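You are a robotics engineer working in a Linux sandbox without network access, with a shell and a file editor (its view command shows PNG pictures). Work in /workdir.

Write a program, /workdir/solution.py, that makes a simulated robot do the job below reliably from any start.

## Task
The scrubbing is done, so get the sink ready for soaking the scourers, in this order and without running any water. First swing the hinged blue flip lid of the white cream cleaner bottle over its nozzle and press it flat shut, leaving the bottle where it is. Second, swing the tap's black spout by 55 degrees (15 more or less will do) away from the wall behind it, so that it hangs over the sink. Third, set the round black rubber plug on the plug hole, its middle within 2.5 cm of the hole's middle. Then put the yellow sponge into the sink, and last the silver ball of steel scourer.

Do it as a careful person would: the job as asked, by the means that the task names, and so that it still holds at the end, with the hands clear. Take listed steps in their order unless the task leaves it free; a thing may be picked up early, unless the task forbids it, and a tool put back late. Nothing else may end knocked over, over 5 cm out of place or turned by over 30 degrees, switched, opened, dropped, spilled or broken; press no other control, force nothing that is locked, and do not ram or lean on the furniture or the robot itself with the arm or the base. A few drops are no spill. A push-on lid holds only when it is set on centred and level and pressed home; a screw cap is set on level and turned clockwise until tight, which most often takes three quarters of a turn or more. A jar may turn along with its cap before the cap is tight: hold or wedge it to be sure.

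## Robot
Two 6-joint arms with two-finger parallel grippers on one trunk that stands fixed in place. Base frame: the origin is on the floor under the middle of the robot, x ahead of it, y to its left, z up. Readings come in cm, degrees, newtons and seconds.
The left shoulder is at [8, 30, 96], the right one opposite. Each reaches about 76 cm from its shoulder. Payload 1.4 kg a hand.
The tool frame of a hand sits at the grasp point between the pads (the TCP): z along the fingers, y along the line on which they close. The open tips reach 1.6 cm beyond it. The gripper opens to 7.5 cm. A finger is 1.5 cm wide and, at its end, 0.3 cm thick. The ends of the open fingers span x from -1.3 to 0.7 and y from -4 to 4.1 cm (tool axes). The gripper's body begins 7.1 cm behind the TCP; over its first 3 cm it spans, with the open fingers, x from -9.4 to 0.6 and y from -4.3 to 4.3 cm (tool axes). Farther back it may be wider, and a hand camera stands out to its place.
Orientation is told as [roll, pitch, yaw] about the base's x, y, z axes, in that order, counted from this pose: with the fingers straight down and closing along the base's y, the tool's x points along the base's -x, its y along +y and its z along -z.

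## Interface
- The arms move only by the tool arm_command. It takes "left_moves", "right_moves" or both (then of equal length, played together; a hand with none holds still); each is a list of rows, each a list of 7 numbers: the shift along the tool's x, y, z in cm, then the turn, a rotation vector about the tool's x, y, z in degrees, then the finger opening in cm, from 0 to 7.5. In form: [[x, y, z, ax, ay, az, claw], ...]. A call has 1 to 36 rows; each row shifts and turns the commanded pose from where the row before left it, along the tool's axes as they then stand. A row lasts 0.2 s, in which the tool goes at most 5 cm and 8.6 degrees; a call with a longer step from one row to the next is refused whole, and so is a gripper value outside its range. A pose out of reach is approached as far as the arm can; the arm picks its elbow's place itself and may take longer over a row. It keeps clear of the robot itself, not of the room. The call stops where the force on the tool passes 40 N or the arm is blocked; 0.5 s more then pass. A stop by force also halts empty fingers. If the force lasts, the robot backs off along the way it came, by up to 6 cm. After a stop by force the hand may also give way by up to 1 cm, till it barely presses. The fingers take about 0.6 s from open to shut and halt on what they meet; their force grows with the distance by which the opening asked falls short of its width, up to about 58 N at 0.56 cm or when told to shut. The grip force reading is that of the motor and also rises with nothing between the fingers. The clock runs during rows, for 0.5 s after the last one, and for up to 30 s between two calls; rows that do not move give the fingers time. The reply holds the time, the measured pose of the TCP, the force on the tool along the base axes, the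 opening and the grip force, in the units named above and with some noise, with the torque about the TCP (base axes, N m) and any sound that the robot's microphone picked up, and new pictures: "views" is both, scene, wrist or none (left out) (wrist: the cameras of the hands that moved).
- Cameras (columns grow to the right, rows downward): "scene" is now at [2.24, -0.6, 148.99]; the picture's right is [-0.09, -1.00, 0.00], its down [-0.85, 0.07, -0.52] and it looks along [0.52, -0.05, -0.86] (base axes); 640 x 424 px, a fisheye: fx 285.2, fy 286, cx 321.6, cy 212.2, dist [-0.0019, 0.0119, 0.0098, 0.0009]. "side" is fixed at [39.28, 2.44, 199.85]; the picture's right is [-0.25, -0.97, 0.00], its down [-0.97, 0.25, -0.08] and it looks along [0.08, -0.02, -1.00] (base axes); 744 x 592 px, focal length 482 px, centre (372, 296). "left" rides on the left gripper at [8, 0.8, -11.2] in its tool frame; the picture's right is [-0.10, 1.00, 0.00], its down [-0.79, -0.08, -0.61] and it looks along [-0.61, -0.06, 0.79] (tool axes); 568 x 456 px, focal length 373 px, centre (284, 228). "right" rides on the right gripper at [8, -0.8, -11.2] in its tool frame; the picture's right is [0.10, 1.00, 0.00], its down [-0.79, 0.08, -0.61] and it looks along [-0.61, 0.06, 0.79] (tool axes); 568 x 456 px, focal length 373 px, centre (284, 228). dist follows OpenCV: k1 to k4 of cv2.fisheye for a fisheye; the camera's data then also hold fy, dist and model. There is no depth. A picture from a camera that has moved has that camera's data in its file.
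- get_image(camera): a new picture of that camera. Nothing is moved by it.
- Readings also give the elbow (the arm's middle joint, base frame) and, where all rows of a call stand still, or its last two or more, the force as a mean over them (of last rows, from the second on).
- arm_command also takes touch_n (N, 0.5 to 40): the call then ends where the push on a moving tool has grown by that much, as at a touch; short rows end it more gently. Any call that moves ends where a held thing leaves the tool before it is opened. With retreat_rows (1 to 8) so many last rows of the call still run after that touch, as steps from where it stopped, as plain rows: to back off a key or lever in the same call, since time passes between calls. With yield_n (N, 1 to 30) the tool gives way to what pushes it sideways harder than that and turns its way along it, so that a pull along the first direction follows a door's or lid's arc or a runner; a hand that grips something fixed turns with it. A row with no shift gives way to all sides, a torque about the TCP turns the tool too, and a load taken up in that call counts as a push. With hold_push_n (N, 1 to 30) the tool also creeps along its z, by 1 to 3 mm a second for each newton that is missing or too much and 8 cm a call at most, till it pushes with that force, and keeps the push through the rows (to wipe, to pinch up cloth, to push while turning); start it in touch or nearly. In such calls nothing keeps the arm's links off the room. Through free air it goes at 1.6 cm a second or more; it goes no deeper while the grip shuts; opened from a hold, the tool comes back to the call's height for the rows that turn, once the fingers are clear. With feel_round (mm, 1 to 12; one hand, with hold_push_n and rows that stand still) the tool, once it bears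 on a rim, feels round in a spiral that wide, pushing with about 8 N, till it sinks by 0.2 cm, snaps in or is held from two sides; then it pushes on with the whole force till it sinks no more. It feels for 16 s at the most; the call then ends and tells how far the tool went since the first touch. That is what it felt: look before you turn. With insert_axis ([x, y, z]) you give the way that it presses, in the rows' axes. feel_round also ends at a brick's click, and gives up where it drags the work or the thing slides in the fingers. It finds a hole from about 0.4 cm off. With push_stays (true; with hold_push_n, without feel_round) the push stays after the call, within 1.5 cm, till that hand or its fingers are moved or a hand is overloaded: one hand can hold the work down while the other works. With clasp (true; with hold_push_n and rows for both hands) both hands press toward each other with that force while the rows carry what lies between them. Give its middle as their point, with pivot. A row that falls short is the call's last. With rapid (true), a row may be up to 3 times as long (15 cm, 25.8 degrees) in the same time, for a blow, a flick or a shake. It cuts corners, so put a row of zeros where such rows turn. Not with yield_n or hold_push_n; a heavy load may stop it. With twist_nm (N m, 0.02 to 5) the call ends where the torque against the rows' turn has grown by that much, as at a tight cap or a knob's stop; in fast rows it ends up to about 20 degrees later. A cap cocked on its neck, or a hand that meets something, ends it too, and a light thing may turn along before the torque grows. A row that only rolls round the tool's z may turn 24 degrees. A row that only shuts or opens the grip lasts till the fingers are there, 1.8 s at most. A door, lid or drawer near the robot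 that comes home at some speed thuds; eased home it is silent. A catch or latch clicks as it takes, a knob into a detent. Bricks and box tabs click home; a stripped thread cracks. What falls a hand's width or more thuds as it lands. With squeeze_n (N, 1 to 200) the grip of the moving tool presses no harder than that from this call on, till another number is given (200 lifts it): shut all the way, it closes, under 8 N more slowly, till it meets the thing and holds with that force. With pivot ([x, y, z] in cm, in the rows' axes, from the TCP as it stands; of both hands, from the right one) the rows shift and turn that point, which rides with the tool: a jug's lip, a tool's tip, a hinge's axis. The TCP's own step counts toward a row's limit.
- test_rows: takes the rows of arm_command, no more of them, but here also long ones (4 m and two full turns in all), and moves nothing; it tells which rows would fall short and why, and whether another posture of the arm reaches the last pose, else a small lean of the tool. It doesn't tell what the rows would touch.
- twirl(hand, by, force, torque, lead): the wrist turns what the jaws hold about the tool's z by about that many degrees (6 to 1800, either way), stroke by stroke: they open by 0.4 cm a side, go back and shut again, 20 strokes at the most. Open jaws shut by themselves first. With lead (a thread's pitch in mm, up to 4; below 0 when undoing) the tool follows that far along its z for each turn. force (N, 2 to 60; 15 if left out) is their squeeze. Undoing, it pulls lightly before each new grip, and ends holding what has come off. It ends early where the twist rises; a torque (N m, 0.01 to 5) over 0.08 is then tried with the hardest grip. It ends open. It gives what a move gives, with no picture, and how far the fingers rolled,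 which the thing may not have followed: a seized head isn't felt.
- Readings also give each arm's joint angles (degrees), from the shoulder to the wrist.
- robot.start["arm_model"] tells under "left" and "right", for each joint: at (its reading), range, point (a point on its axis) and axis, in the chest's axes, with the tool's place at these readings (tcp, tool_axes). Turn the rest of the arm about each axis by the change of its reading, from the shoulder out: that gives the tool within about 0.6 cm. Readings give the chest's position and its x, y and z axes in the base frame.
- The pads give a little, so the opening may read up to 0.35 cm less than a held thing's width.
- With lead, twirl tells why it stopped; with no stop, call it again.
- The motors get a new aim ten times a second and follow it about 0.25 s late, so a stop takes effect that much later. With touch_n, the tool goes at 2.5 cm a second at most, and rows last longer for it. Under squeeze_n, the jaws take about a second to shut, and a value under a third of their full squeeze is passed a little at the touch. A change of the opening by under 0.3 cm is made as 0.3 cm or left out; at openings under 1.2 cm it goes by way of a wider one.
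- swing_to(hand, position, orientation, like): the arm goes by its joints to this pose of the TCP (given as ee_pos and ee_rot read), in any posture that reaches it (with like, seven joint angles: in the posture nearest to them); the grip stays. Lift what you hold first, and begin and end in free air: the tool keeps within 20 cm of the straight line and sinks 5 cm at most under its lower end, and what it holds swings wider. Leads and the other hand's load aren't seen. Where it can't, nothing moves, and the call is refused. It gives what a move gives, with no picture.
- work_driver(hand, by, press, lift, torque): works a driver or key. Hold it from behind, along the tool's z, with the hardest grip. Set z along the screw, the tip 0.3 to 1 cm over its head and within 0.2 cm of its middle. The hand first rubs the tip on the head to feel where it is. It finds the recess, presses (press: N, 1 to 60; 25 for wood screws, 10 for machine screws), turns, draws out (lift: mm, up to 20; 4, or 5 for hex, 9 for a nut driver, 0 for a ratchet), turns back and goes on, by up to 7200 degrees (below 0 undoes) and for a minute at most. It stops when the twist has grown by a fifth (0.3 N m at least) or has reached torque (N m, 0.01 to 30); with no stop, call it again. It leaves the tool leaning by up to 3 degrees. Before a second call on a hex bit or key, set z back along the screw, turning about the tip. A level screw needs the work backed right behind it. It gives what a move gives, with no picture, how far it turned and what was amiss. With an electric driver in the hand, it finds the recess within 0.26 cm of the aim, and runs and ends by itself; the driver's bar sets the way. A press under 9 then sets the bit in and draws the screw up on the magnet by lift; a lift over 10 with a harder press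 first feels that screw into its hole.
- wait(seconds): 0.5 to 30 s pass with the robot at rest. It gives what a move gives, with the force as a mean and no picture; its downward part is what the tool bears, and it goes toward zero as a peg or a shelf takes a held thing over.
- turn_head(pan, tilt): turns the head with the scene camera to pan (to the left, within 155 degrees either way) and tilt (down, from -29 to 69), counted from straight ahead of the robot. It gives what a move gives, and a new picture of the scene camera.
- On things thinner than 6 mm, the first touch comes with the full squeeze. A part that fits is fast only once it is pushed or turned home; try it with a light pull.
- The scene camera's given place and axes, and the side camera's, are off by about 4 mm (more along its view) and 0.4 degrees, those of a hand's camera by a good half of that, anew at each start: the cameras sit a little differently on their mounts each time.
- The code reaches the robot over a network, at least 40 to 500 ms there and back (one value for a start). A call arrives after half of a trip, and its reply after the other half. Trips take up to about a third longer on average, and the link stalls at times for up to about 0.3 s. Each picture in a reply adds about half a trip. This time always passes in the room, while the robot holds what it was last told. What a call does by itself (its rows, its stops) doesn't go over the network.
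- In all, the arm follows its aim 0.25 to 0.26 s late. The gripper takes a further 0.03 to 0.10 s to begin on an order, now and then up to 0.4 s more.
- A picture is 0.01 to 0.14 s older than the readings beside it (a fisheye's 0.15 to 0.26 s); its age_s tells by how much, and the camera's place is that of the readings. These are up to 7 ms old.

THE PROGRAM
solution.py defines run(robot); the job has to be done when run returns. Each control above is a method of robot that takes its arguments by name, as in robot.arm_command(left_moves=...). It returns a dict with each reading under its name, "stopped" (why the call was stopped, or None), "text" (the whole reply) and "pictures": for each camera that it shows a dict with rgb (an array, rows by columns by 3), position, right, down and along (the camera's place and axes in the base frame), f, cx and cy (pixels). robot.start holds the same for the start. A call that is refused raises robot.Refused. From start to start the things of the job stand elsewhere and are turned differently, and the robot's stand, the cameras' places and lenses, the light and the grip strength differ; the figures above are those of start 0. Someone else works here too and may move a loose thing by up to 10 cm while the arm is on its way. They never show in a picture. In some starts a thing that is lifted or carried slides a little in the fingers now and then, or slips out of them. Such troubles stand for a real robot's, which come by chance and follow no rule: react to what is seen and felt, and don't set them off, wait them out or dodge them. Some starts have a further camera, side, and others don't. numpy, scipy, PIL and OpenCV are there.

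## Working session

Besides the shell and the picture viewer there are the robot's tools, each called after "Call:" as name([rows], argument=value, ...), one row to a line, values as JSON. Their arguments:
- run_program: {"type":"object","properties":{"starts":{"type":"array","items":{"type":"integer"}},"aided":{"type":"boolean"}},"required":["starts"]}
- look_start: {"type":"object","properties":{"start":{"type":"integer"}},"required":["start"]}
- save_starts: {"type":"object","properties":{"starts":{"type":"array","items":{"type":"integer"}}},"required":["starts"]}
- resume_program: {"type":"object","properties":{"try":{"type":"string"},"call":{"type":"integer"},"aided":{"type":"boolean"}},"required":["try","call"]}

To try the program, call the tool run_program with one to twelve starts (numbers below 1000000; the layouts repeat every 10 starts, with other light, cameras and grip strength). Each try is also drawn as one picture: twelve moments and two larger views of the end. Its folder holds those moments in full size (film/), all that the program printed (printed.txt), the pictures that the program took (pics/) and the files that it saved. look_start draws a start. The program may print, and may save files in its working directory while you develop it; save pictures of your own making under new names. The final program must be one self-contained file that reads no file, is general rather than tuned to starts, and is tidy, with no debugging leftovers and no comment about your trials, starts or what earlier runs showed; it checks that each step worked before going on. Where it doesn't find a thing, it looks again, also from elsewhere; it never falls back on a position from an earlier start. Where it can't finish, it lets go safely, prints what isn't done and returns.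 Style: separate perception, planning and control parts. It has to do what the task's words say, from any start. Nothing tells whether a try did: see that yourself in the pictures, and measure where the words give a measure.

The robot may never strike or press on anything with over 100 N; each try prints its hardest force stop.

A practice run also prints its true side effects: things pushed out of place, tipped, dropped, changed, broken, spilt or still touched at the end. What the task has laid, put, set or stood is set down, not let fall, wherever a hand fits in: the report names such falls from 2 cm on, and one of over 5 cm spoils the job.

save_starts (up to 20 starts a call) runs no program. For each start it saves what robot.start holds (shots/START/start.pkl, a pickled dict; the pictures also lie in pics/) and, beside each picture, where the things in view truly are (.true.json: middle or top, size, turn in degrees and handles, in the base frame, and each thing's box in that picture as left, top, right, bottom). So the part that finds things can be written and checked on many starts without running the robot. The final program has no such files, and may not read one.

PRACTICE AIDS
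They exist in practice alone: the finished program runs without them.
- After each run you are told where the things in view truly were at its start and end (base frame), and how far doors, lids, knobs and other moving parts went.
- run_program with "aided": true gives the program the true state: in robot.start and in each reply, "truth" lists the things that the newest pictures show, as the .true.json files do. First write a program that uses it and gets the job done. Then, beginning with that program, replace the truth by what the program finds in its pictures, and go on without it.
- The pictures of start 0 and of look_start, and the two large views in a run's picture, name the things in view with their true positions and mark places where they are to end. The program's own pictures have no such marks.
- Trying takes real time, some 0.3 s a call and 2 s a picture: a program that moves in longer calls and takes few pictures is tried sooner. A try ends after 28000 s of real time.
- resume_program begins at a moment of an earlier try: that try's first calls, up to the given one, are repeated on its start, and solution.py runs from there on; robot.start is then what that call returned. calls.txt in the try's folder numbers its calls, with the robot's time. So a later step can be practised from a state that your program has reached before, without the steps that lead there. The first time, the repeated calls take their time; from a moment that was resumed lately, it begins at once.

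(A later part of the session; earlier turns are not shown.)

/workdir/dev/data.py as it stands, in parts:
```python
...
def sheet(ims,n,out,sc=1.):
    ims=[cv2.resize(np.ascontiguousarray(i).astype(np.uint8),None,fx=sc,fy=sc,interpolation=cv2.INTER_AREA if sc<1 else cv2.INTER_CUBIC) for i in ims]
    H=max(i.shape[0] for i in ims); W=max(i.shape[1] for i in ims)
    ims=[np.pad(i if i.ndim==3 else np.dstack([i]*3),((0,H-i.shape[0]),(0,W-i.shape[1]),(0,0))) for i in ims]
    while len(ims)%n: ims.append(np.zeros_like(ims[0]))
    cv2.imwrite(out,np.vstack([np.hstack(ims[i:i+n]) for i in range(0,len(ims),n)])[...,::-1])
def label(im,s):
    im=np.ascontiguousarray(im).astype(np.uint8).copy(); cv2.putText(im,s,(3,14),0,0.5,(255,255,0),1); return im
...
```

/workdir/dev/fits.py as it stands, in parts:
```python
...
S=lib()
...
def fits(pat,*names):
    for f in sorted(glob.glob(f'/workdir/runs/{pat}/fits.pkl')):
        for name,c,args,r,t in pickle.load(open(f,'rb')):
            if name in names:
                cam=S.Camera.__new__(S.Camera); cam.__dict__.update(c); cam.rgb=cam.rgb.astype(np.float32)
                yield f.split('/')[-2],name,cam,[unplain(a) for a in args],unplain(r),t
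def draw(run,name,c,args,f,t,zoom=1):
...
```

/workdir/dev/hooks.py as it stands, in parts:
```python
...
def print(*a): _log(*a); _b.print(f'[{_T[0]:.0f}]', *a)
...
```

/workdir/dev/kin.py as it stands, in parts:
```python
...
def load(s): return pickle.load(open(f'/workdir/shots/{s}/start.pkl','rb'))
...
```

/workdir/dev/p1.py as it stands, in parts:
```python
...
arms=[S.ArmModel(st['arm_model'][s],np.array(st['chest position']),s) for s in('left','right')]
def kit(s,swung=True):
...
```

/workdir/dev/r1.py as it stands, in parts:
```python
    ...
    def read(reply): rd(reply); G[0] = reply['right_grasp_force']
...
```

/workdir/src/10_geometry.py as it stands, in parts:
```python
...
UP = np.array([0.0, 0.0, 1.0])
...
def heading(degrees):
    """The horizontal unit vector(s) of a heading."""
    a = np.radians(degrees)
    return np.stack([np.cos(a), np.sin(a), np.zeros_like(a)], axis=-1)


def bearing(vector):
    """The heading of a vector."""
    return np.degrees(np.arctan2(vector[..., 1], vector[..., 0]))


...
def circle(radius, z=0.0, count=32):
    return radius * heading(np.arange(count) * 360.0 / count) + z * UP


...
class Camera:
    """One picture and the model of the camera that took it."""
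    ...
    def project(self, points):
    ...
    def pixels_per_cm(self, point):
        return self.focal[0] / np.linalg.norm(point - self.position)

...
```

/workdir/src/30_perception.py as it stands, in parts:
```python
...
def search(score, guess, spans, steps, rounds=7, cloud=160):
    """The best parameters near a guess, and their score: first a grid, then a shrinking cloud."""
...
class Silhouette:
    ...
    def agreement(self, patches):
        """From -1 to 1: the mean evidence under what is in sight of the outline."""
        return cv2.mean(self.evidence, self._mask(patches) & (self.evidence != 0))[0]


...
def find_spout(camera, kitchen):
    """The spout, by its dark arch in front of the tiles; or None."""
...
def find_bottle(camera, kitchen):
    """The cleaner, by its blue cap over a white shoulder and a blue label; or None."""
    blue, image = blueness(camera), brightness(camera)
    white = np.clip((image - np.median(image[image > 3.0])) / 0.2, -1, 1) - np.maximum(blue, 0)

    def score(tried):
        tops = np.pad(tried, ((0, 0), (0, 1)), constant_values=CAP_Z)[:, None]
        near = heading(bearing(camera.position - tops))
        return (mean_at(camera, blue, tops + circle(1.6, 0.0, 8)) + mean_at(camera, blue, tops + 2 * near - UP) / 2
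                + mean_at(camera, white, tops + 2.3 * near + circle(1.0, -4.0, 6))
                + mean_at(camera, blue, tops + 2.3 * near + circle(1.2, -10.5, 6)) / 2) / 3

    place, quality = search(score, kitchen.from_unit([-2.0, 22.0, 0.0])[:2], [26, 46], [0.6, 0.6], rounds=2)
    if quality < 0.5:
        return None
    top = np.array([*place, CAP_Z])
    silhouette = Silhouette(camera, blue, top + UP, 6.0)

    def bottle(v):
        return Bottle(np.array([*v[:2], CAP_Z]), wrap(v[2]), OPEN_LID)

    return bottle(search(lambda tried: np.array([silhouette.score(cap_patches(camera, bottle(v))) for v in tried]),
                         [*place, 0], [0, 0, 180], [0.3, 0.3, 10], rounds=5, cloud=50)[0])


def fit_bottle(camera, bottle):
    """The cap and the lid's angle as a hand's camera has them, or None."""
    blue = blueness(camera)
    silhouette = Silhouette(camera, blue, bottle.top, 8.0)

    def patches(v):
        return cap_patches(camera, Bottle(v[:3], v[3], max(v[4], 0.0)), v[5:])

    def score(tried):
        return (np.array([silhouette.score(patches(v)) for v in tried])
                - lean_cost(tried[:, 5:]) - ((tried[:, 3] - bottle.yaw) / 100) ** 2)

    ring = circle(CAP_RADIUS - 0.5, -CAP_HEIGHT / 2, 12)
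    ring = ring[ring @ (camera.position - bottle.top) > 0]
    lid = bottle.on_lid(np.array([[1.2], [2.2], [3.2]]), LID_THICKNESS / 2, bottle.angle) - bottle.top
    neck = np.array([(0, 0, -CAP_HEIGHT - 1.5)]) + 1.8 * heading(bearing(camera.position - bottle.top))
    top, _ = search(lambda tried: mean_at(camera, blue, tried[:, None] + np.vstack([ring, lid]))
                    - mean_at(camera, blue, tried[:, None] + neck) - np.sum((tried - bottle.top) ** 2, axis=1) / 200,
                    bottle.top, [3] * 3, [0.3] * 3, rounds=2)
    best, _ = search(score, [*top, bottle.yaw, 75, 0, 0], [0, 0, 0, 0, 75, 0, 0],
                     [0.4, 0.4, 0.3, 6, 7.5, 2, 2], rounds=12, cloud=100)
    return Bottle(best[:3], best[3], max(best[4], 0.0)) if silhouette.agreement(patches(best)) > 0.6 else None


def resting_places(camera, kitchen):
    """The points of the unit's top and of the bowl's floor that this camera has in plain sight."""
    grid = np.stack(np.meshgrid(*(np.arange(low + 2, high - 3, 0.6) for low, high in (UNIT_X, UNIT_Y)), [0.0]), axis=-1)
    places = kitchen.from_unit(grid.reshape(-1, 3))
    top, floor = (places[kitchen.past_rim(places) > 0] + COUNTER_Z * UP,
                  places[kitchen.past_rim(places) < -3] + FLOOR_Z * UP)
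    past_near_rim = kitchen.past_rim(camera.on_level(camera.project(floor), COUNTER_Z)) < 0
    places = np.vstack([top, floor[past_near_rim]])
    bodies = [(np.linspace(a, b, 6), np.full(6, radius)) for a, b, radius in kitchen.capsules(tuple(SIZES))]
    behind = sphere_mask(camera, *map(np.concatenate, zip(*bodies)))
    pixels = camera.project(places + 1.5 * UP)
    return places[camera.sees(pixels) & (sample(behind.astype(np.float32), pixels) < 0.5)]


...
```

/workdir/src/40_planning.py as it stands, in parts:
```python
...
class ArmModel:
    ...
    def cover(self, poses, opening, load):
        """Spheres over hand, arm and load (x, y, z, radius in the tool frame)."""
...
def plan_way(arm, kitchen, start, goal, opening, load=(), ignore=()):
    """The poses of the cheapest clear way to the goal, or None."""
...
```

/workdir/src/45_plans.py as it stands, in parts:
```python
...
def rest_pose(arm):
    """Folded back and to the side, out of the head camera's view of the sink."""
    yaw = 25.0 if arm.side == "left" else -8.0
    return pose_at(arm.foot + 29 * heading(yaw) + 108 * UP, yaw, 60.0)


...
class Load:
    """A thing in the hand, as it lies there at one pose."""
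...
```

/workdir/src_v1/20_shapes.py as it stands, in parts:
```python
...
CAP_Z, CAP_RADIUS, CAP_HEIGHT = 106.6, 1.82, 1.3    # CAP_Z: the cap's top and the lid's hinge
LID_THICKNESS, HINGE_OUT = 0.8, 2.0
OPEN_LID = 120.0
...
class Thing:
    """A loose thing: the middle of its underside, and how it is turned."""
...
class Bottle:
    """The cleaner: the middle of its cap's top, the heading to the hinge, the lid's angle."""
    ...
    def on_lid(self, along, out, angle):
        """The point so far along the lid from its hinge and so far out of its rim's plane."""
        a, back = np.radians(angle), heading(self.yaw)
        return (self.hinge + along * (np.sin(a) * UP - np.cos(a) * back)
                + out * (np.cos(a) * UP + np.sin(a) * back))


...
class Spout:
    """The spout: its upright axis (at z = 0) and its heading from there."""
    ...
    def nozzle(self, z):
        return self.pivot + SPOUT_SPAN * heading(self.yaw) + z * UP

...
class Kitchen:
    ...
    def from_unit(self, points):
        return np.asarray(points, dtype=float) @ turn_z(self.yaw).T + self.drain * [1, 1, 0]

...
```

View /workdir/tmp/m.png

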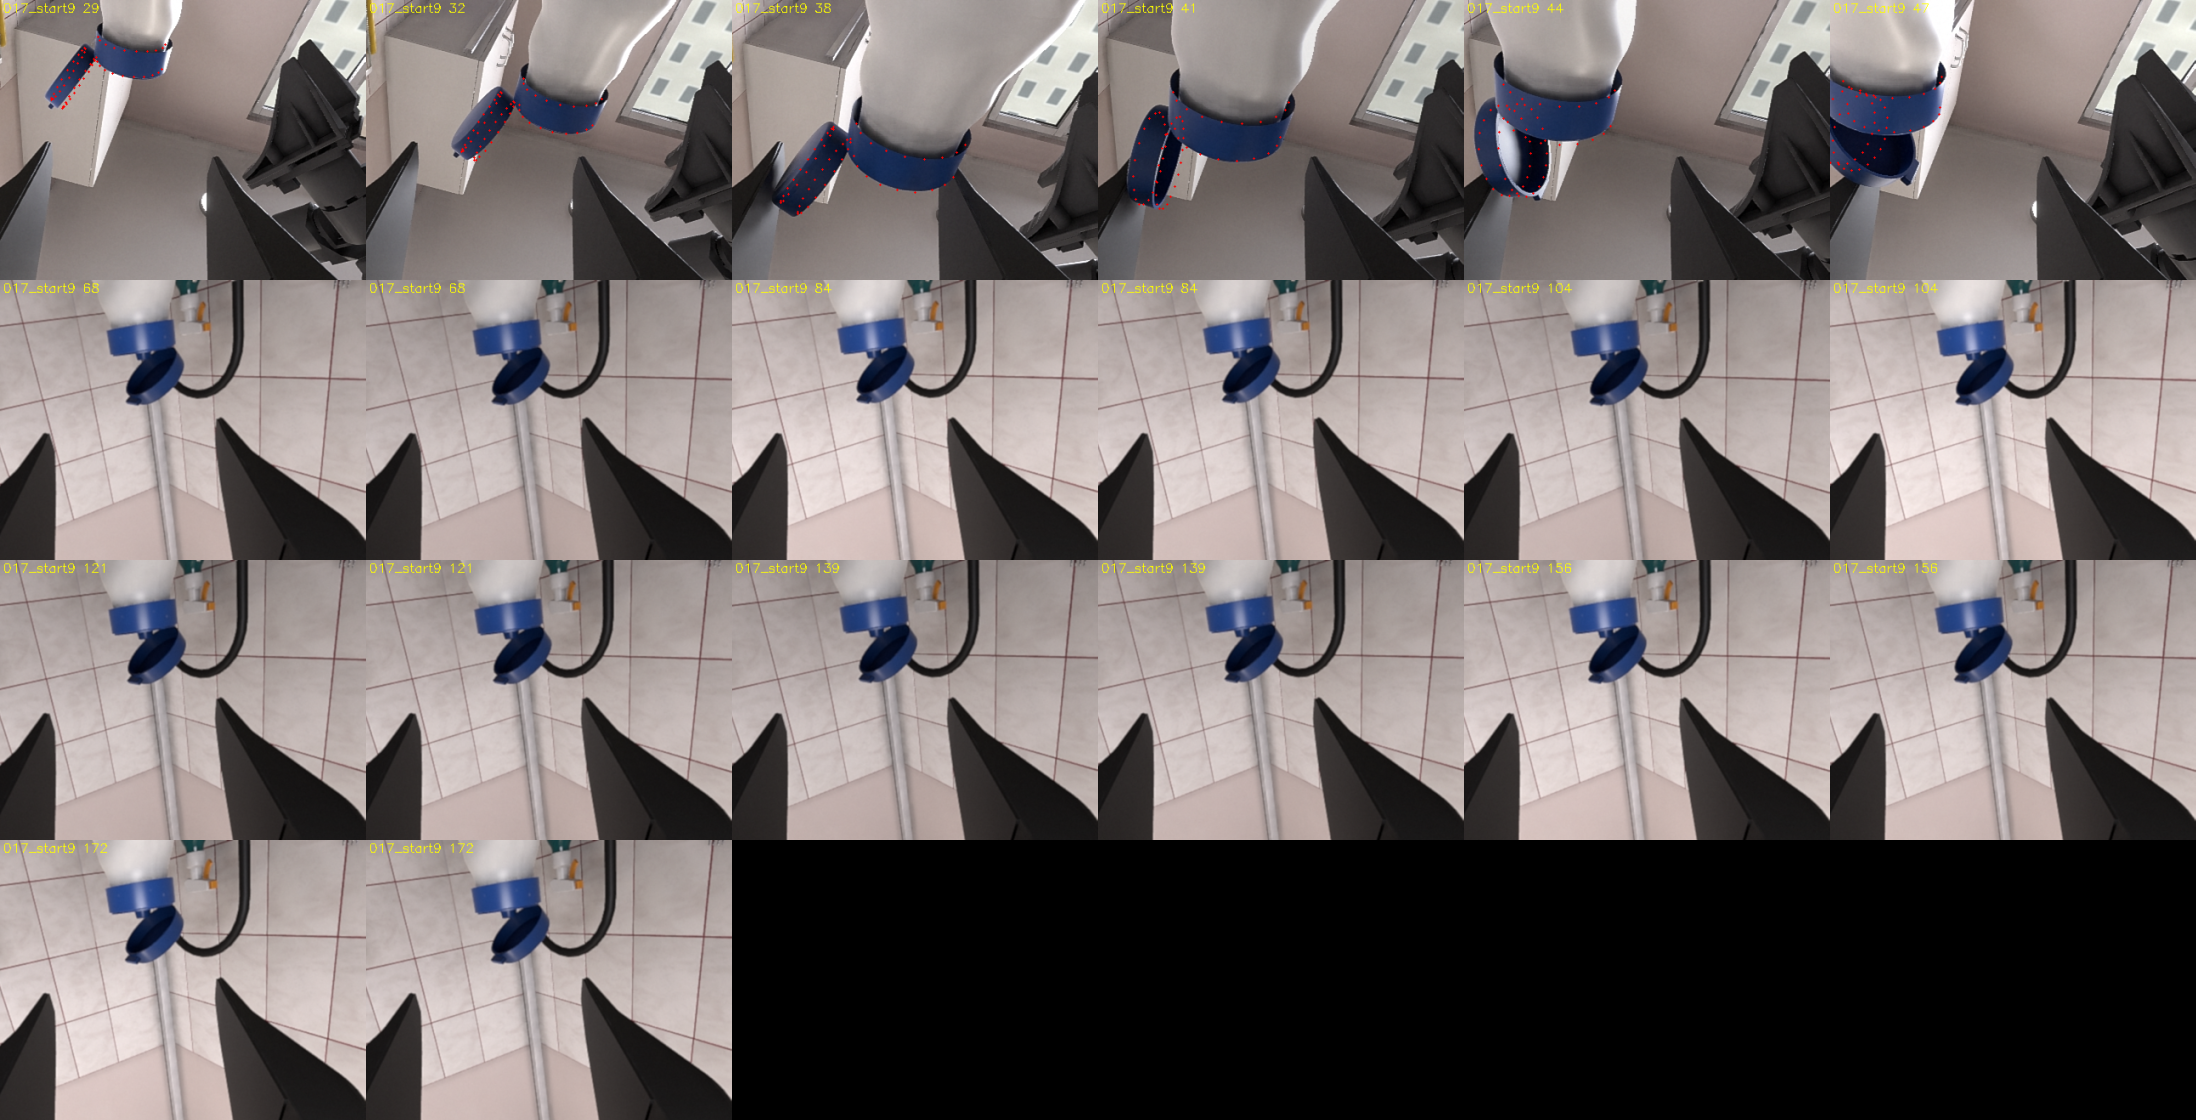

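```bash
cd /workdir && python - <<'EOF'
p='src/30_perception.py'; s=open(p).read()
a=s.index('    ring = circle(CAP_RADIUS - 0.5, -CAP_HEIGHT / 2, 12)'); b=s.index('def resting_places')
s=s[:a]+'''    ring = circle(CAP_RADIUS - 0.3, -CAP_HEIGHT / 2, 16)
    ring = ring[ring @ (camera.position - bottle.top) > 0]
    lids = [bottle.on_lid(np.array([[1.2], [2.2], [3.2]]), LID_THICKNESS / 2, angle) - bottle.top
            for angle in range(0, 141, 20)]
    neck = 1.8 * heading(bearing(camera.position - bottle.top) + np.array([-50, 0, 50])) - (CAP_HEIGHT + 0.9) * UP

    def rough_score(tops):
        at = partial(mean_at, camera, blue)
        return (2 * at(tops[:, None] + ring) + np.max([at(tops[:, None] + lid) for lid in lids], axis=0)
                - at(tops[:, None] + neck) - np.sum((tops - bottle.top) ** 2, axis=1) / 50)

    top, _ = search(rough_score, bottle.top, [3] * 3, [0.3] * 3, rounds=2)
    best, _ = search(score, [*top, bottle.yaw, 75, 0, 0], [0, 0, 0, 0, 75, 0, 0],
                     [0.4, 0.4, 0.3, 6, 7.5, 2, 2], rounds=12, cloud=100)
    return Bottle(best[:3], best[3], max(best[4], 0.0)) if silhouette.agreement(patches(best)) > 0.6 else None


'''+s[b:]
s=s.replace('''    top = np.array([*place, CAP_Z])
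    silhouette''','''    top = np.array([*place, CAP_Z])
    if kitchen.bottle is not None and kitchen.bottle.angle < OPEN_LID:
        return replace(kitchen.bottle, top=top)         # the hinge's side only shows while the lid is wide open
    silhouette''')
open(p,'w').write(s)
EOF
cat > dev/t8.py <<'EOF'
import sys,time; sys.path.insert(0,'dev')
from fits import *
Q=[]; s0=S.search
def s1(*a,**k):
    r=s0(*a,**k); Q.append(round(r[1],2)); return r
S.search=s1
ims=[]
for x in fits(sys.argv[1],'fit_bottle'):
    run,name,c,args,f,t=x
    if t>80 and '9' in run[-1]: continue
    b=args[0]
    if abs(b.yaw)>90: b.yaw=0
    Q.clear(); t0=time.time(); r=S.fit_bottle(c,b)
    sh=lambda r: r and f'{r.top-b.top} {r.yaw:.0f} {r.angle:.0f}'
    print(run,round(t),'old',sh(f),' new',sh(r),Q,'%.1f'%(time.time()-t0))
    ims.append(label(draw(run,name,c,args,r,t)[:330,100:530],f'{run} {t:.0f}'))
sheet(ims[:30],6,'tmp/m.png',0.7)
EOF
python dev/t8.py '01[57]_*'
```

```text
015_start1 62 old [ 0.01 -0.61 -0.19] 2 123  new [ 0.03 -0.54 -0.15] 1 124 [4.0, 0.93] 2.3
015_start1 68 old [ 0.04 -0.39  0.39] 6 115  new [ 0.11 -0.58  0.23] 6 115 [4.0, 0.92] 2.5
015_start1 85 old [0.38 1.1  0.09] -3 0  new [ 0.2  -0.16 -0.53] 6 0 [4.0, 0.96] 2.3
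015_start3 51 old [-0.05  0.12  1.8 ] -3 120  new [0.03 0.57 1.83] -4 120 [3.96, 0.83] 1.9
015_start3 56 old [-0.01  0.19 -0.3 ] 3 114  new [ 0.03  0.16 -0.31] 3 114 [4.0, 0.79] 2.2
015_start3 72 old [0.16 0.34 0.37] 0 3  new [0.16 0.14 0.35] 1 3 [4.0, 0.92] 2.2
015_start9 54 old [ 1.1   0.37 -1.35] 1 123  new [ 1.18  0.48 -1.34] 0 120 [3.96, 0.95] 1.9
015_start9 60 old [-0.01 -0.49  0.46] 4 119  new [-0.05 -0.4   0.45] -1 124 [3.99, 0.95] 2.4
015_start9 76 old None  new None [-2.0, -278.57] 2.3
015_start9 76 old None  new None [-2.0, -377.16] 2.2
017_start1 33 old [-0.58  0.51 -0.19] -0 122  new [-0.59  0.51 -0.19] -0 122 [4.0, 0.87] 2.4
017_start1 37 old [-0.06 -0.34  0.21] -2 122  new [-0.06 -0.35  0.2 ] -2 122 [4.0, 0.89] 1.8
017_start1 43 old [ 0.    0.01 -0.03] -1 117  new [ 0.04 -0.06 -0.06] -0 115 [4.0, 0.92] 2.6
017_start1 47 old [-0.14  0.08 -0.14] -1 79  new [-0.11  0.05 -0.12] -2 80 [4.0, 0.92] 1.9
017_start1 50 old [-0.24  0.13 -0.23] -1 60  new [-0.24  0.13 -0.23] -2 60 [4.0, 0.92] 1.7
017_start1 54 old [-0.3   0.13 -0.34] -1 41  new [-0.3   0.14 -0.34] -2 41 [3.92, 0.94] 1.5
017_start1 61 old [ 1.4  -1.32 -0.35] -9 8  new [ 0.08  0.37 -0.3 ] 0 2 [3.98, 0.87] 1.6
017_start2 29 old [ 0.32 -0.36 -0.09] 1 120  new [ 0.31 -0.32 -0.06] 1 121 [4.0, 0.95] 1.4
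017_start2 33 old [-0.15 -0.16 -0.  ] 5 117  new [-0.17  0.07  0.1 ] 4 117 [4.0, 0.94] 1.5
017_start2 38 old [ 0.19 -0.2   0.16] 1 114  new [ 0.19 -0.12  0.21] 2 113 [4.0, 0.95] 1.5
017_start2 42 old [ 0.26 -0.03  0.16] 5 94  new [ 0.29 -0.25 -0.02] 2 88 [3.87, 0.93] 2.2
017_start2 45 old [0.31 0.09 0.01] 7 62  new [ 0.32 -0.1  -0.01] 4 60 [3.91, 0.92] 2.2
017_start2 49 old [0.71 0.71 0.32] 20 33  new [ 0.37  0.04 -0.03] 10 38 [3.99, 0.94] 1.6
017_start2 56 old [ 0.29 -0.17 -0.19] 2 4  new [ 0.29 -0.04 -0.13] 10 3 [4.0, 0.97] 2.0
017_start3 27 old [ 0.82  1.06 -0.5 ] -0 120  new [ 0.82  1.05 -0.5 ] -0 120 [3.9, 0.91] 1.8
017_start3 30 old [ 0.02 -0.17 -0.1 ] -1 120  new [ 0.02 -0.02 -0.12] -1 119 [3.99, 0.91] 1.6
017_start3 35 old [ 0.09  0.23 -0.05] -0 120  new [ 0.1   0.16 -0.02] -0 120 [3.99, 0.88] 1.6
017_start3 39 old [ 0.08  0.38 -0.08] -2 91  new [ 0.06  0.44 -0.09] -1 89 [3.99, 0.9] 2.1
017_start3 42 old [ 0.02  0.45 -0.07] -2 65  new [ 0.03  0.44 -0.08] -2 65 [4.0, 0.93] 2.6
017_start3 45 old [ 0.02  0.44 -0.15] -3 41  new [-0.01  0.44 -0.13] -3 42 [4.0, 0.93] 2.1
017_start3 52 old [ 0.09 -0.31 -0.09] -6 6  new [-0.04  0.42  0.05] 1 2 [4.0, 0.92] 1.2
017_start9 29 old [ 1.26  0.46 -1.26] 1 120  new [ 1.2   0.25 -1.33] 1 121 [3.96, 0.94] 1.2
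017_start9 32 old [-0.42 -0.17  0.39] 3 117  new [-0.42 -0.14  0.41] 3 118 [3.99, 0.92] 1.2
017_start9 38 old [-0.14 -0.33  0.03] 4 121  new [-0.12 -0.35 -0.01] 3 120 [3.99, 0.93] 1.2
017_start9 41 old [-0.13 -0.33 -0.17] -1 93  new [-0.18 -0.48 -0.26] 0 95 [3.99, 0.92] 1.3
017_start9 44 old [-0.2  -0.16 -0.01] 4 74  new [-0.12 -0.27 -0.22] 0 66 [4.0, 0.86] 1.3
017_start9 47 old [0.11 1.2  0.47] 18 89  new [-0.08 -0.14 -0.27] 3 41 [4.0, 0.95] 1.1
017_start9 68 old None  new [-0.3  -0.16 -0.86] 0 39 [3.97, 0.87] 1.0
017_start9 68 old None  new [-0.3  -0.18 -0.87] 1 39 [3.97, 0.87] 1.0
```

```bash
cd /workdir && sed -n 50,125p runs/015_start3/printed.txt | cut -c1-170
```

```text
  [79] find_spout -> [ 82.69 -11.09   0.  ] yaw -95.2 q=[0.66]
  [79] plan_spout -> ('right', -2.0685068434027367, 92) q=[]
[81] right [ 34.88 -33.95 107.67  -8.26  59.5 ] short [-0.15 -0.09  0.33] gap 6.03 grip 0.0 F [-0.1, 1.6, -0.2]  
[86] right [ 73.72 -32.35 102.08  -2.59  92.28] short [-0.   -0.1  -0.32] gap 6.03 grip 0.0 F [-11.0, 1.2, 0.1]  
  [86] fit_nozzle -> [ 80.43 -32.93 103.71] q=[0.73, 0.71]
[88] right [ 76.87 -32.92 104.36  -2.2   92.29] short [ 0.06  0.11 -0.28] gap 6.03 grip 0.0 F [-11.9, 1.5, 0.1]  
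[89] right [ 76.92 -32.6  104.14  -2.2   92.19] short [ 0.07 -0.1  -0.33] gap 6.03 grip 0.2 F [0.8, -0.7, 0.8]  
  [89] fit_nozzle -> [ 80.31 -32.7  103.59] q=[0.72, 0.6]
[92] right [ 80.33 -32.5  104.48  -1.99  92.39] short [-0.02 -0.2  -0.39] gap 6.03 grip 0.1 F [-14.8, 0.2, -2.2]  
[92] right [ 80.42 -32.87 103.72  -2.    92.29] short [-0.14 -0.04 -0.03] gap 6.03 grip 0.1 F [6.0, 0.3, 1.4]  
[93] right [ 80.33 -32.61 103.34  -2.    91.1 ] short [-0.16 -0.13  0.72] gap 6.03 grip 0.1 F [3.3, -0.2, -1.6]  
[97] right [ 80.28 -32.76 103.16  -2.4   91.  ] short [-0.11  0.02  0.9 ] gap 2.77 grip 17.4 F [8.8, 0.0, 0.0]  
[98] right [ 80.27 -32.76 103.16  -2.4   91.  ] short [-0.1   0.02  0.9 ] gap 2.77 grip 17.5 F [9.3, 0.6, -0.1]  
[103] right [ 64.23 -21.98 102.72 -28.17  91.37] short [-0.64 -0.12  1.37] gap 2.77 grip 19.2 F [3.7, -0.7, 0.5]  
[104] right [ 63.97 -21.74 103.38 -28.6   91.77] short [-0.38 -0.36  0.71] gap 5.99 grip 0.2 F [1.5, -1.0, -2.5]  
[107] right [ 57.67 -18.56 103.73 -28.9   91.89] short [-0.19 -0.12  0.11] gap 5.99 grip 0.1 F [4.7, 2.8, -0.2]  
[112] right [ 34.57 -33.99 108.2   -8.49  60.3 ] short [ 0.16 -0.05 -0.2 ] gap 5.99 grip 0.0 F [0.7, 3.0, -3.1]  
  [112] find_spout -> [ 83.78 -11.19   0.  ] yaw -148.8 q=[0.66]
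[113] right [ 34.55 -34.04 108.24  -8.5   60.5 ] short [ 0.18  0.   -0.24] gap 7.47 grip 0.0 F [0.6, 1.4, -2.5]  
[119] right [ 57.38 -30.41  80.9   21.25  30.4 ] short [-0.13 -0.04 -0.21] gap 7.47 grip 0.0 F [0.8, -1.5, 2.1]  
[119] right [ 57.38 -30.4   80.9   21.25  30.4 ] short [-0.13 -0.05 -0.21] gap 7.47 grip 0.1 F [-0.1, -0.4, 1.3]  
  [119] fit_drain -> [ 62.33 -28.41  72.5 ] q=[3.23, 1.6]
[125] right [ 34.71 -34.07 108.01  -8.11  60.2 ] short [ 0.02  0.03 -0.01] gap 7.47 grip 0.1 F [3.0, 0.9, 4.6]  
  [125] find_plug -> [47.78 -2.39 86.  ] yaw 0 q=[]
  [125] find_sponge -> [63.42  3.19 86.4 ] yaw -0 q=[0.91, 0.9]
  [125] find_scourer -> [41.93  4.36 86.  ] yaw 0 q=[]
  [125] plan_place -> (array([ 61.45, -28.82,  71.9 ]), 31.220457489979957, 25) q=[]
  [125] plan_transfer -> (Grasp(side='right', yaw=48.47240835228085, tilt=22, corner=0), True) q=[]
[129] right [ 34.71 -34.03 107.99  -8.01  60.2 ] short [ 0.02 -0.01  0.01] gap 5.0 grip 0.0 F [1.8, -0.1, 0.7]  
[135] right [46.22 -4.2  95.8  48.29 22.  ] short [-0.13 -0.09 -0.24] gap 5.0 grip 0.0 F [2.5, -0.1, 0.9]  
  [135] fit_plug -> [47.57 -0.59 86.8 ] yaw 0 q=[0.78, 0.69]
[138] right [45.67 -2.77 90.74 48.74 22.2 ] short [-0.15 -0.14 -0.04] gap 5.0 grip 0.0 F [0.6, -0.9, 2.1]  
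  [138] fit_plug -> [47.41 -0.57 86.75] yaw 0 q=[0.74, 0.64]
[139] right [45.54 -2.69 90.62 48.86 22.2 ] short [-0.19 -0.2   0.03] gap 5.0 grip 0.1 F [3.6, 2.2, 0.2]  
[141] right [47.25 -0.64 90.15 49.04 22.  ] short [-0.04 -0.15 -0.2 ] gap 5.0 grip 0.0 F [-6.3, -4.7, -1.1]  
[142] right [47.38 -0.94 89.5  48.54 21.9 ] short [-0.22 -0.    0.25] gap 5.0 grip 0.0 F [0.6, 0.8, -1.0]  
[143] right [47.   -0.76 90.02 48.6  21.9 ] short [-0.01 -0.03  0.17] gap 5.0 grip 0.0 F [1.0, -0.1, -1.7]  
  [143] fit_plug -> [47.1  -0.96 87.27] yaw 0 q=[0.6, 0.54]
[146] right [47.13 -0.71 90.55 48.59 22.2 ] short [-0.14 -0.08 -0.36] gap 1.78 grip 21.2 F [5.4, 3.1, 1.7]  
[148] right [47.12 -0.71 90.55 48.59 22.2 ] short [-0.13 -0.08 -0.36] gap 1.78 grip 20.3 F [5.6, 3.3, 1.3]  
[150] right [46.99 -0.67 94.67 48.66 21.8 ] short [-0.   -0.12  0.02] gap 1.78 grip 20.8 F [-5.5, -4.4, -2.5]  
  [150] plan_place -> (array([ 61.45, -28.82,  71.9 ]), 31.220457489979957, 25) q=[]
[156] right [ 62.07 -28.43  80.34  30.67  25.1 ] short [-0.06 -0.03 -0.04] gap 1.78 grip 23.2 F [-0.5, 0.8, -0.3]  
[158] right [ 61.88 -28.51  77.64  30.62  24.9 ] short [0.13 0.05 0.16] gap 1.78 grip 23.2 F [3.2, 1.0, 1.6]  
[160] right [ 62.   -28.6   76.89  30.57  25.  ] short [0.01 0.14 0.06] gap 1.78 grip 22.6 F [-5.1, 1.3, 2.3]  
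[161] right [ 62.09 -28.57  76.39  30.63  25.1 ] short [-0.08  0.11 -0.29] gap 1.78 grip 22.7 F [-2.6, 0.2, 1.5]  
[162] right [ 62.13 -28.55  75.88  30.92  24.9 ] short [-0.12  0.09  0.22] gap 5.0 grip 0.0 F [0.8, 0.1, 1.1]  
[166] right [ 59.8  -29.69  82.06  31.18  24.6 ] short [ 0.04 -0.09  0.28] gap 5.0 grip 0.1 F [-1.1, 0.3, -2.9]  
[167] right [ 59.96 -29.62  82.33  31.22  25.  ] short [-0.12 -0.16  0.01] gap 7.47 grip 0.2 F [5.8, -1.0, -0.7]  
[172] right [ 57.41 -30.43  80.94  21.45  30.5 ] short [-0.16 -0.02 -0.25] gap 7.47 grip 0.2 F [0.6, -0.3, 3.3]  
[173] right [ 57.4  -30.43  80.94  21.45  30.5 ] short [-0.15 -0.02 -0.25] gap 7.47 grip 0.0 F [0.2, 0.2, 1.5]  
  [173] fit_plug -> [ 62.28 -28.32  73.25] yaw 0 q=[0.69, 0.63]
[179] right [ 34.54 -33.96 107.9   -7.39  60.2 ] short [ 0.19 -0.08  0.1 ] gap 7.47 grip 0.1 F [1.7, -0.3, 2.2]  
  [179] find_plug -> [ 62.14 -29.14  72.3 ] yaw 0 q=[]
  [179] find_sponge -> [63.43  3.23 86.4 ] yaw -0 q=[0.91, 0.9]
  [179] find_scourer -> [41.93  4.36 86.  ] yaw 0 q=[]
  [179] plan_place -> (array([ 70.66, -20.04,  72.3 ]), 38.761308354367856, 50) q=[]
  [179] plan_transfer -> (Grasp(side='right', yaw=np.float64(31.510465664264387), tilt=46, corner=0), True) q=[]
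[188] right [56.93 -2.85 93.59 31.23 46.2 ] short [-0.14 -0.09 -0.12] gap 7.47 grip 0.0 F [-6.9, -4.0, -2.9]  
  [188] fit_sponge -> [63.61  4.97 88.54] yaw -1 q=[0.92]
[192] right [58.36 -0.17 91.21 31.85 46.6 ] short [-0.15 -0.2  -0.3 ] gap 7.47 grip 0.0 F [-6.2, -4.4, -0.5]  
  [192] fit_sponge -> [63.32  4.92 88.47] yaw 1 q=[0.89]
[194] right [58.1  -0.47 90.61 31.73 45.8 ] short [-0.07 -0.03  0.2 ] gap 7.47 grip 0.1 F [2.2, 0.8, 0.5]  
[196] right [60.45  1.1  90.41 31.73 46.4 ] short [-0.03 -0.14 -0.3 ] gap 7.47 grip 0.0 F [-7.0, -4.6, 0.7]  
[197] right [60.66  0.85 90.38 31.6  46.5 ] short [-0.27 -0.03 -0.57] gap 7.47 grip 0.0 F [1.9, 0.7, 0.4]  
[198] right [60.44  1.19 89.86 31.65 46.8 ] short [-0.29 -0.26 -0.32] gap 7.47 grip 0.1 F [8.2, 3.8, 0.4]  
  [198] fit_sponge -> [63.52  5.1  88.46] yaw -1 q=[0.85]
[205] right [60.35  1.26 89.84 31.73 46.9 ] short [-0.2  -0.33 -0.3 ] gap 2.18 grip 9.0 F [4.7, 1.4, -0.3]  
[206] right [60.35  1.26 89.84 31.73 46.9 ] short [-0.2  -0.33 -0.3 ] gap 2.18 grip 8.4 F [5.4, 2.0, 0.4]  
[208] right [60.07  1.   94.07 31.7  45.9 ] short [ 0.08 -0.07 -0.03] gap 2.18 grip 8.1 F [-13.7, -7.4, -3.1]  
  [208] plan_place -> (array([ 70.66, -20.04,  72.3 ]), 38.761308354367856, 45) q=[]
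[217] right [ 65.37 -26.07  81.71  28.8   42.3 ] short [-0.02 -0.07 -0.1 ] gap 2.18 grip 8.6 F [-10.1, 1.1, 0.6]  
[219] right [ 69.04 -23.61  78.26  38.17  44.7 ] short [-0.   -0.01  0.01] gap 2.18 grip 9.0 F [-13.5, 0.1, 0.1]  
[220] right [ 68.92 -23.57  75.37  38.21  44.4 ] short [ 0.12 -0.05  0.4 ] gap 2.18 grip 8.4 F [-8.4, -0.1, 2.4]  
[221] right [ 69.39 -23.65  76.42  38.56  44.9 ] short [-0.24 -0.02 -0.26] gap 2.18 grip 8.5 F [8.8, -0.7, -0.4]  
[222] right [ 68.79 -23.61  75.05  38.71  44.4 ] short [ 0.01 -0.02  0.46] gap 2.18 grip 8.7 F [10.2, 0.7, -1.0]  
```

```bash
cd /workdir && cat > dev/t9.py <<'EOF'
import sys,time; sys.path.insert(0,'dev')
from fits import *
for run,name,c,args,f,t in fits(sys.argv[1],'find_plug','find_spout'):
    K=args[0]; r=S.find_spout(c,K)
    print(run,round(t),name,r and (r.pivot[:2],round(r.yaw,1),r.nozzle(0)[:2]), 'tap by unit', K.from_unit(S.TAP_AT)[:2])
EOF
python dev/t9.py '015_start[13]'; sed -n 125,140p runs/015_start3/printed.txt | cut -c1-170
```

```text
015_start1 0 find_spout None tap by unit [107.59 -19.94]
015_start1 0 find_spout (array([79.96, -0.86]), np.float64(-97.8), array([ 76.99, -22.36])) tap by unit [79.68  0.37]
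015_start1 0 find_plug (array([79.77, -0.82]), np.float64(-97.1), array([ 77.09, -22.35])) tap by unit [79.68  0.37]
015_start1 22 find_spout (array([79.78, -0.84]), np.float64(-97.5), array([ 76.95, -22.35])) tap by unit [79.49 -0.81]
015_start1 22 find_plug (array([79.8 , -0.83]), np.float64(-97.6), array([ 76.94, -22.34])) tap by unit [79.49 -0.81]
015_start1 94 find_spout (array([79.78, -0.83]), np.float64(-97.5), array([ 76.96, -22.35])) tap by unit [79.49 -0.81]
015_start1 128 find_spout (array([79.67, -0.74]), np.float64(-150.5), array([ 60.79, -11.42])) tap by unit [79.49 -0.81]
015_start1 143 find_plug (array([79.61, -0.74]), np.float64(-150.5), array([ 60.73, -11.42])) tap by unit [79.49 -0.81]
015_start1 198 find_plug (array([79.6 , -0.73]), np.float64(-150.5), array([ 60.72, -11.42])) tap by unit [79.49 -0.81]
015_start1 255 find_plug (array([79.61, -0.74]), np.float64(-150.5), array([ 60.72, -11.42])) tap by unit [79.49 -0.81]
015_start1 255 find_plug (array([79.62, -0.73]), np.float64(-150.5), array([ 60.74, -11.42])) tap by unit [79.49 -0.81]
015_start1 305 find_plug (array([79.62, -0.75]), np.float64(-150.6), array([ 60.73, -11.42])) tap by unit [79.49 -0.81]
015_start3 0 find_spout (array([ 82.66, -11.07]), np.float64(-95.1), array([ 80.73, -32.69])) tap by unit [ 85.84 -12.74]
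015_start3 0 find_plug (array([ 82.68, -11.08]), np.float64(-95.2), array([ 80.73, -32.69])) tap by unit [ 85.84 -12.74]
015_start3 16 find_spout (array([ 82.68, -11.1 ]), np.float64(-94.5), array([ 80.96, -32.73])) tap by unit [ 84.66 -11.87]
015_start3 16 find_plug (array([ 82.67, -11.08]), np.float64(-95.2), array([ 80.71, -32.69])) tap by unit [ 84.66 -11.87]
015_start3 79 find_spout (array([ 82.69, -11.09]), np.float64(-95.2), array([ 80.71, -32.7 ])) tap by unit [ 84.66 -11.87]
015_start3 112 find_spout (array([ 83.78, -11.19]), np.float64(-148.8), array([ 65.22, -22.44])) tap by unit [ 84.66 -11.87]
015_start3 125 find_plug (array([ 83.77, -11.18]), np.float64(-148.7), array([ 65.22, -22.44])) tap by unit [ 84.66 -11.87]
015_start3 179 find_plug (array([ 83.8 , -11.19]), np.float64(-148.8), array([ 65.25, -22.44])) tap by unit [ 84.66 -11.87]
015_start3 236 find_plug (array([ 83.76, -11.18]), np.float64(-148.8), array([ 65.21, -22.44])) tap by unit [ 84.66 -11.87]
015_start3 236 find_plug (array([ 83.8 , -11.17]), np.float64(-148.7), array([ 65.25, -22.44])) tap by unit [ 84.66 -11.87]
015_start3 282 find_plug (array([ 84.14, -11.18]), np.float64(-143.5), array([ 66.69, -24.08])) tap by unit [ 84.66 -11.87]
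[222] right [ 68.79 -23.61  75.05  38.71  44.4 ] short [ 0.01 -0.02  0.46] gap 2.18 grip 8.7 F [10.2, 0.7, -1.0]  
[224] right [ 68.97 -23.55  74.87  38.59  45.  ] short [-0.17 -0.08 -0.21] gap 2.04 grip 10.1 F [-11.7, -0.2, 2.4]  
[225] right [ 69.63 -23.66  74.87  38.45  46.12] short [-0.83  0.03 -1.06] gap 2.04 grip 9.7 F [7.9, -0.4, 1.4]  
[227] right [ 69.79 -23.74  74.97  38.28  46.43] short [-0.99  0.11 -1.16] gap 7.51 grip 0.1 F [6.9, -1.1, -1.0]  
[230] right [ 65.42 -26.35  78.55  38.21  44.7 ] short [0.07 0.06 0.3 ] gap 7.51 grip 0.1 F [6.8, 0.3, -1.1]  
[236] right [ 34.65 -33.96 108.29  -7.67  60.4 ] short [ 0.08 -0.08 -0.29] gap 7.51 grip 0.0 F [2.2, -1.2, 2.2]  
  [236] find_plug -> [ 62.14 -29.14  72.3 ] yaw 0 q=[]
  [236] find_sponge -> [ 71.7  -19.49  72.7 ] yaw 2 q=[0.79, 0.78]
  [236] find_scourer -> [41.93  4.36 86.  ] yaw 0 q=[]
  [236] find_plug -> [ 62.14 -29.14  72.3 ] yaw 0 q=[]
  [236] find_sponge -> [ 71.74 -19.48  72.7 ] yaw 2 q=[0.79, 0.77]
  [236] find_scourer -> [41.93  4.36 86.  ] yaw 0 q=[]
  [236] plan_place -> (array([ 56.66, -19.7 ,  72.3 ]), 56.491364998448546, 25) q=[]
  [236] plan_transfer -> (Grasp(side='right', yaw=43.72170661238355, tilt=26, corner=0), True) q=[]
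[245] right [39.87  2.27 94.72 43.4  26.3 ] short [-0.05  0.06 -0.03] gap 7.51 grip 0.1 F [-4.1, -3.9, -2.1]  
  [245] fit_scourer -> [42.78  6.65 86.78] yaw 0 q=[0.69, 1.67]
```

```bash
cd /workdir && ls runs/015_start3/film; cat > dev/p4.py <<'EOF'
import sys; sys.path.insert(0,'dev')
from p1 import *
K=kit(3); K.spout=S.Spout(np.array([83.78,-11.19,0]),-148.8); K.drain=np.array([61.45,-28.82,71.9])
K.things['plug'].base=np.array([62.1,-29.1,72.3]); K.things['sponge'].base=np.array([71.7,-19.5,72.7])
arm=arms[1]; t=S.Thing('scourer',np.array([41.93,5.66,87.02])); L=S.Load(t,np.array([41.96,5.54,89.7,43.5,26.1]))
rest=S.rest_pose(arm)
for a,b,ld,op in [(rest,np.array([39.87,2.27,94.72,43.4,26.3]),(),7.5),(np.array([41.85,5.34,94.33,43.54,25.9]),np.array([57.57,-19.36,79.49,56.28,24.8]),(L.spheres,('scourer',)),3.26),(np.array([56.17,-21.33,81.35,56.46,24.6]),rest,(),7.5)]:
    w=[a]+S.plan_way(arm,K,a,b,op,*ld); print(np.array(w))
    for p,q in zip(w,w[1:]):
        for u in np.linspace(0,1,5):
            P=p*(1-u)+q*u; c,r=arm.cover(P,op,())
            n=K.spout.nozzle(0); d=np.linalg.norm(c-np.c_[np.tile(n[:2],(len(c),1)),np.clip(c[:,2],97.25,108)],axis=1)-r-1.4
            print('   ',P,'gap %.1f'%d.min(),d.argmin(),c[d.argmin()])
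EOF
python dev/p4.py
```

```text
00_0s.png
01_11s.png
02_33s.png
03_56s.png
04_79s.png
05_103s.png
06_119s.png
07_142s.png
08_179s.png
09_217s.png
10_252s.png
11_282s.png
[[ 34.71 -34.04 108.    -8.    60.  ]
 [ 38.88 -15.36 102.    24.    45.  ]
 [ 39.87   2.27  94.72  43.4   26.3 ]]
    [ 34.71 -34.04 108.    -8.    60.  ] gap 28.1 11 [ 36.18 -30.25 107.81]
    [ 35.75 -29.37 106.5    0.    56.25] gap 26.7 11 [ 36.67 -25.42 106.25]
    [ 36.79 -24.7  105.     8.    52.5 ] gap 25.7 5 [ 38.23 -28.48 104.69]
    [ 37.84 -20.03 103.5   16.    48.75] gap 23.5 5 [ 39.76 -23.58 103.13]
    [ 38.88 -15.36 102.    24.    45.  ] gap 21.8 8 [ 40.33 -20.02 109.64]
    [ 38.88 -15.36 102.    24.    45.  ] gap 21.8 8 [ 40.33 -20.02 109.64]
    [ 39.13 -10.95 100.18  28.85  40.33] gap 21.5 8 [ 41.52 -15.17 107.84]
    [39.37 -6.54 98.36 33.7  35.65] gap 22.4 8 [ 42.63 -10.2  105.99]
    [39.62 -2.14 96.54 38.55 30.98] gap 24.3 8 [ 43.66  -5.12 104.09]
    [39.87  2.27 94.72 43.4  26.3 ] gap 27.2 8 [ 44.59   0.06 102.13]
[[ 41.85   5.34  94.33  43.54  25.9 ]
 [ 47.1  -11.7  102.    24.    45.  ]
 [ 57.57 -19.36  79.49  56.28  24.8 ]]
    [41.85  5.34 94.33 43.54 25.9 ] gap 29.8 9 [ 41.89   2.2  103.3 ]
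    [43.16  1.08 96.25 38.66 30.67] gap 25.8 10 [ 45.71   0.18 107.56]
    [44.47 -3.18 98.16 33.77 35.45] gap 21.9 10 [ 46.15  -4.82 109.56]
    [ 45.79  -7.44 100.08  28.88  40.23] gap 18.7 8 [ 47.17  -9.79 107.74]
    [ 47.1 -11.7 102.   24.   45. ] gap 16.0 8 [ 47.69 -14.42 109.64]
    [ 47.1 -11.7 102.   24.   45. ] gap 16.0 8 [ 47.69 -14.42 109.64]
    [ 49.72 -13.61  96.37  32.07  39.95] gap 12.0 10 [ 50.59 -15.78 107.77]
    [ 52.33 -15.53  90.75  40.14  34.9 ] gap 8.2 10 [ 54.27 -16.91 102.13]
    [ 54.95 -17.44  85.12  48.21  29.85] gap 4.8 10 [ 57.73 -17.79  96.41]
    [ 57.57 -19.36  79.49  56.28  24.8 ] gap 3.3 2 [ 57.61 -19.3   99.35]
[[ 56.17 -21.33  81.35  56.46  24.6 ]
 [ 41.64 -24.99 102.     8.    45.  ]
 [ 34.71 -34.04 108.    -8.    60.  ]]
    [ 56.17 -21.33  81.35  56.46  24.6 ] gap 3.6 10 [ 59.53 -20.42  92.45]
    [ 52.54 -22.24  86.51  44.34  29.7 ] gap 5.8 10 [ 55.3  -22.76  97.8 ]
    [ 48.9  -23.16  91.67  32.23  34.8 ] gap 10.5 8 [ 52.16 -26.84  99.29]
    [ 45.27 -24.07  96.84  20.12  39.9 ] gap 15.8 10 [ 45.68 -26.37 108.23]
    [ 41.64 -24.99 102.     8.    45.  ] gap 21.1 5 [ 43.03 -28.78 101.58]
    [ 41.64 -24.99 102.     8.    45.  ] gap 21.1 5 [ 43.03 -28.78 101.58]
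    [ 39.91 -27.25 103.5    4.    48.75] gap 22.7 11 [ 40.5  -23.25 103.13]
    [ 38.17 -29.51 105.     0.    52.5 ] gap 24.3 11 [ 39.07 -25.56 104.69]
    [ 36.44 -31.77 106.5   -4.    56.25] gap 26.1 11 [ 37.63 -27.9  106.25]
    [ 34.71 -34.04 108.    -8.    60.  ] gap 28.1 11 [ 36.18 -30.25 107.81]
```

```bash
cd /workdir && cat > dev/f5.py <<'EOF'
import sys; sys.path.insert(0,'dev')
from fits import *
from p1 import arms
ims=[]
def ov(c,arm,P,op,zoom=3,R=26):
    P=np.array(P,float); cs,rs=arm.cover(P,op,())
    mid=c.project(cs[:5].mean(0)); r=R*c.pixels_per_cm(cs[:5].mean(0))
    x0,y0=int(max(mid[0]-r,0)),int(max(mid[1]-r,0))
    im=np.clip((c.rgb[y0:int(mid[1]+r),x0:int(mid[0]+r)]/255)**0.6*255,0,255).astype(np.uint8)
    z=700/(2*r); im=cv2.resize(im,None,fx=z,fy=z,interpolation=cv2.INTER_CUBIC)
    for a,b in zip(cs,rs):
        cv2.circle(im,np.int32((c.project(a)-[x0,y0]+.5)*z),int(b*c.pixels_per_cm(a)*z),(255,0,0),1)
    return im
if __name__=='__main__':
    F=[x for x in fits('015_start9','find_bottle') if abs(x[5]-86)<1.5]
    ims.append(ov(F[3][2],arms[1],[34.55,-34.12,108.29,-8.16,60.5],7.47))
    ims.append(ov(F[2][2],arms[1],[34.55,-34.12,108.29,-8.16,60.5],7.47))
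    F=[x for x in fits('017_start9','fit_bottle')]
    st=pickle.load(open('shots/0/start.pkl','rb'))
    ims.append(ov(S.Camera(st['pictures']['side']),arms[1],[39.66,-29.95,88.5,0,0],7.5))
    ims.append(ov(S.Camera(st['pictures']['scene']),arms[1],[39.66,-29.95,88.5,0,0],7.5))
    sheet(ims,2,'tmp/m.png')
EOF
python dev/f5.py
```

```text
(no output)
```

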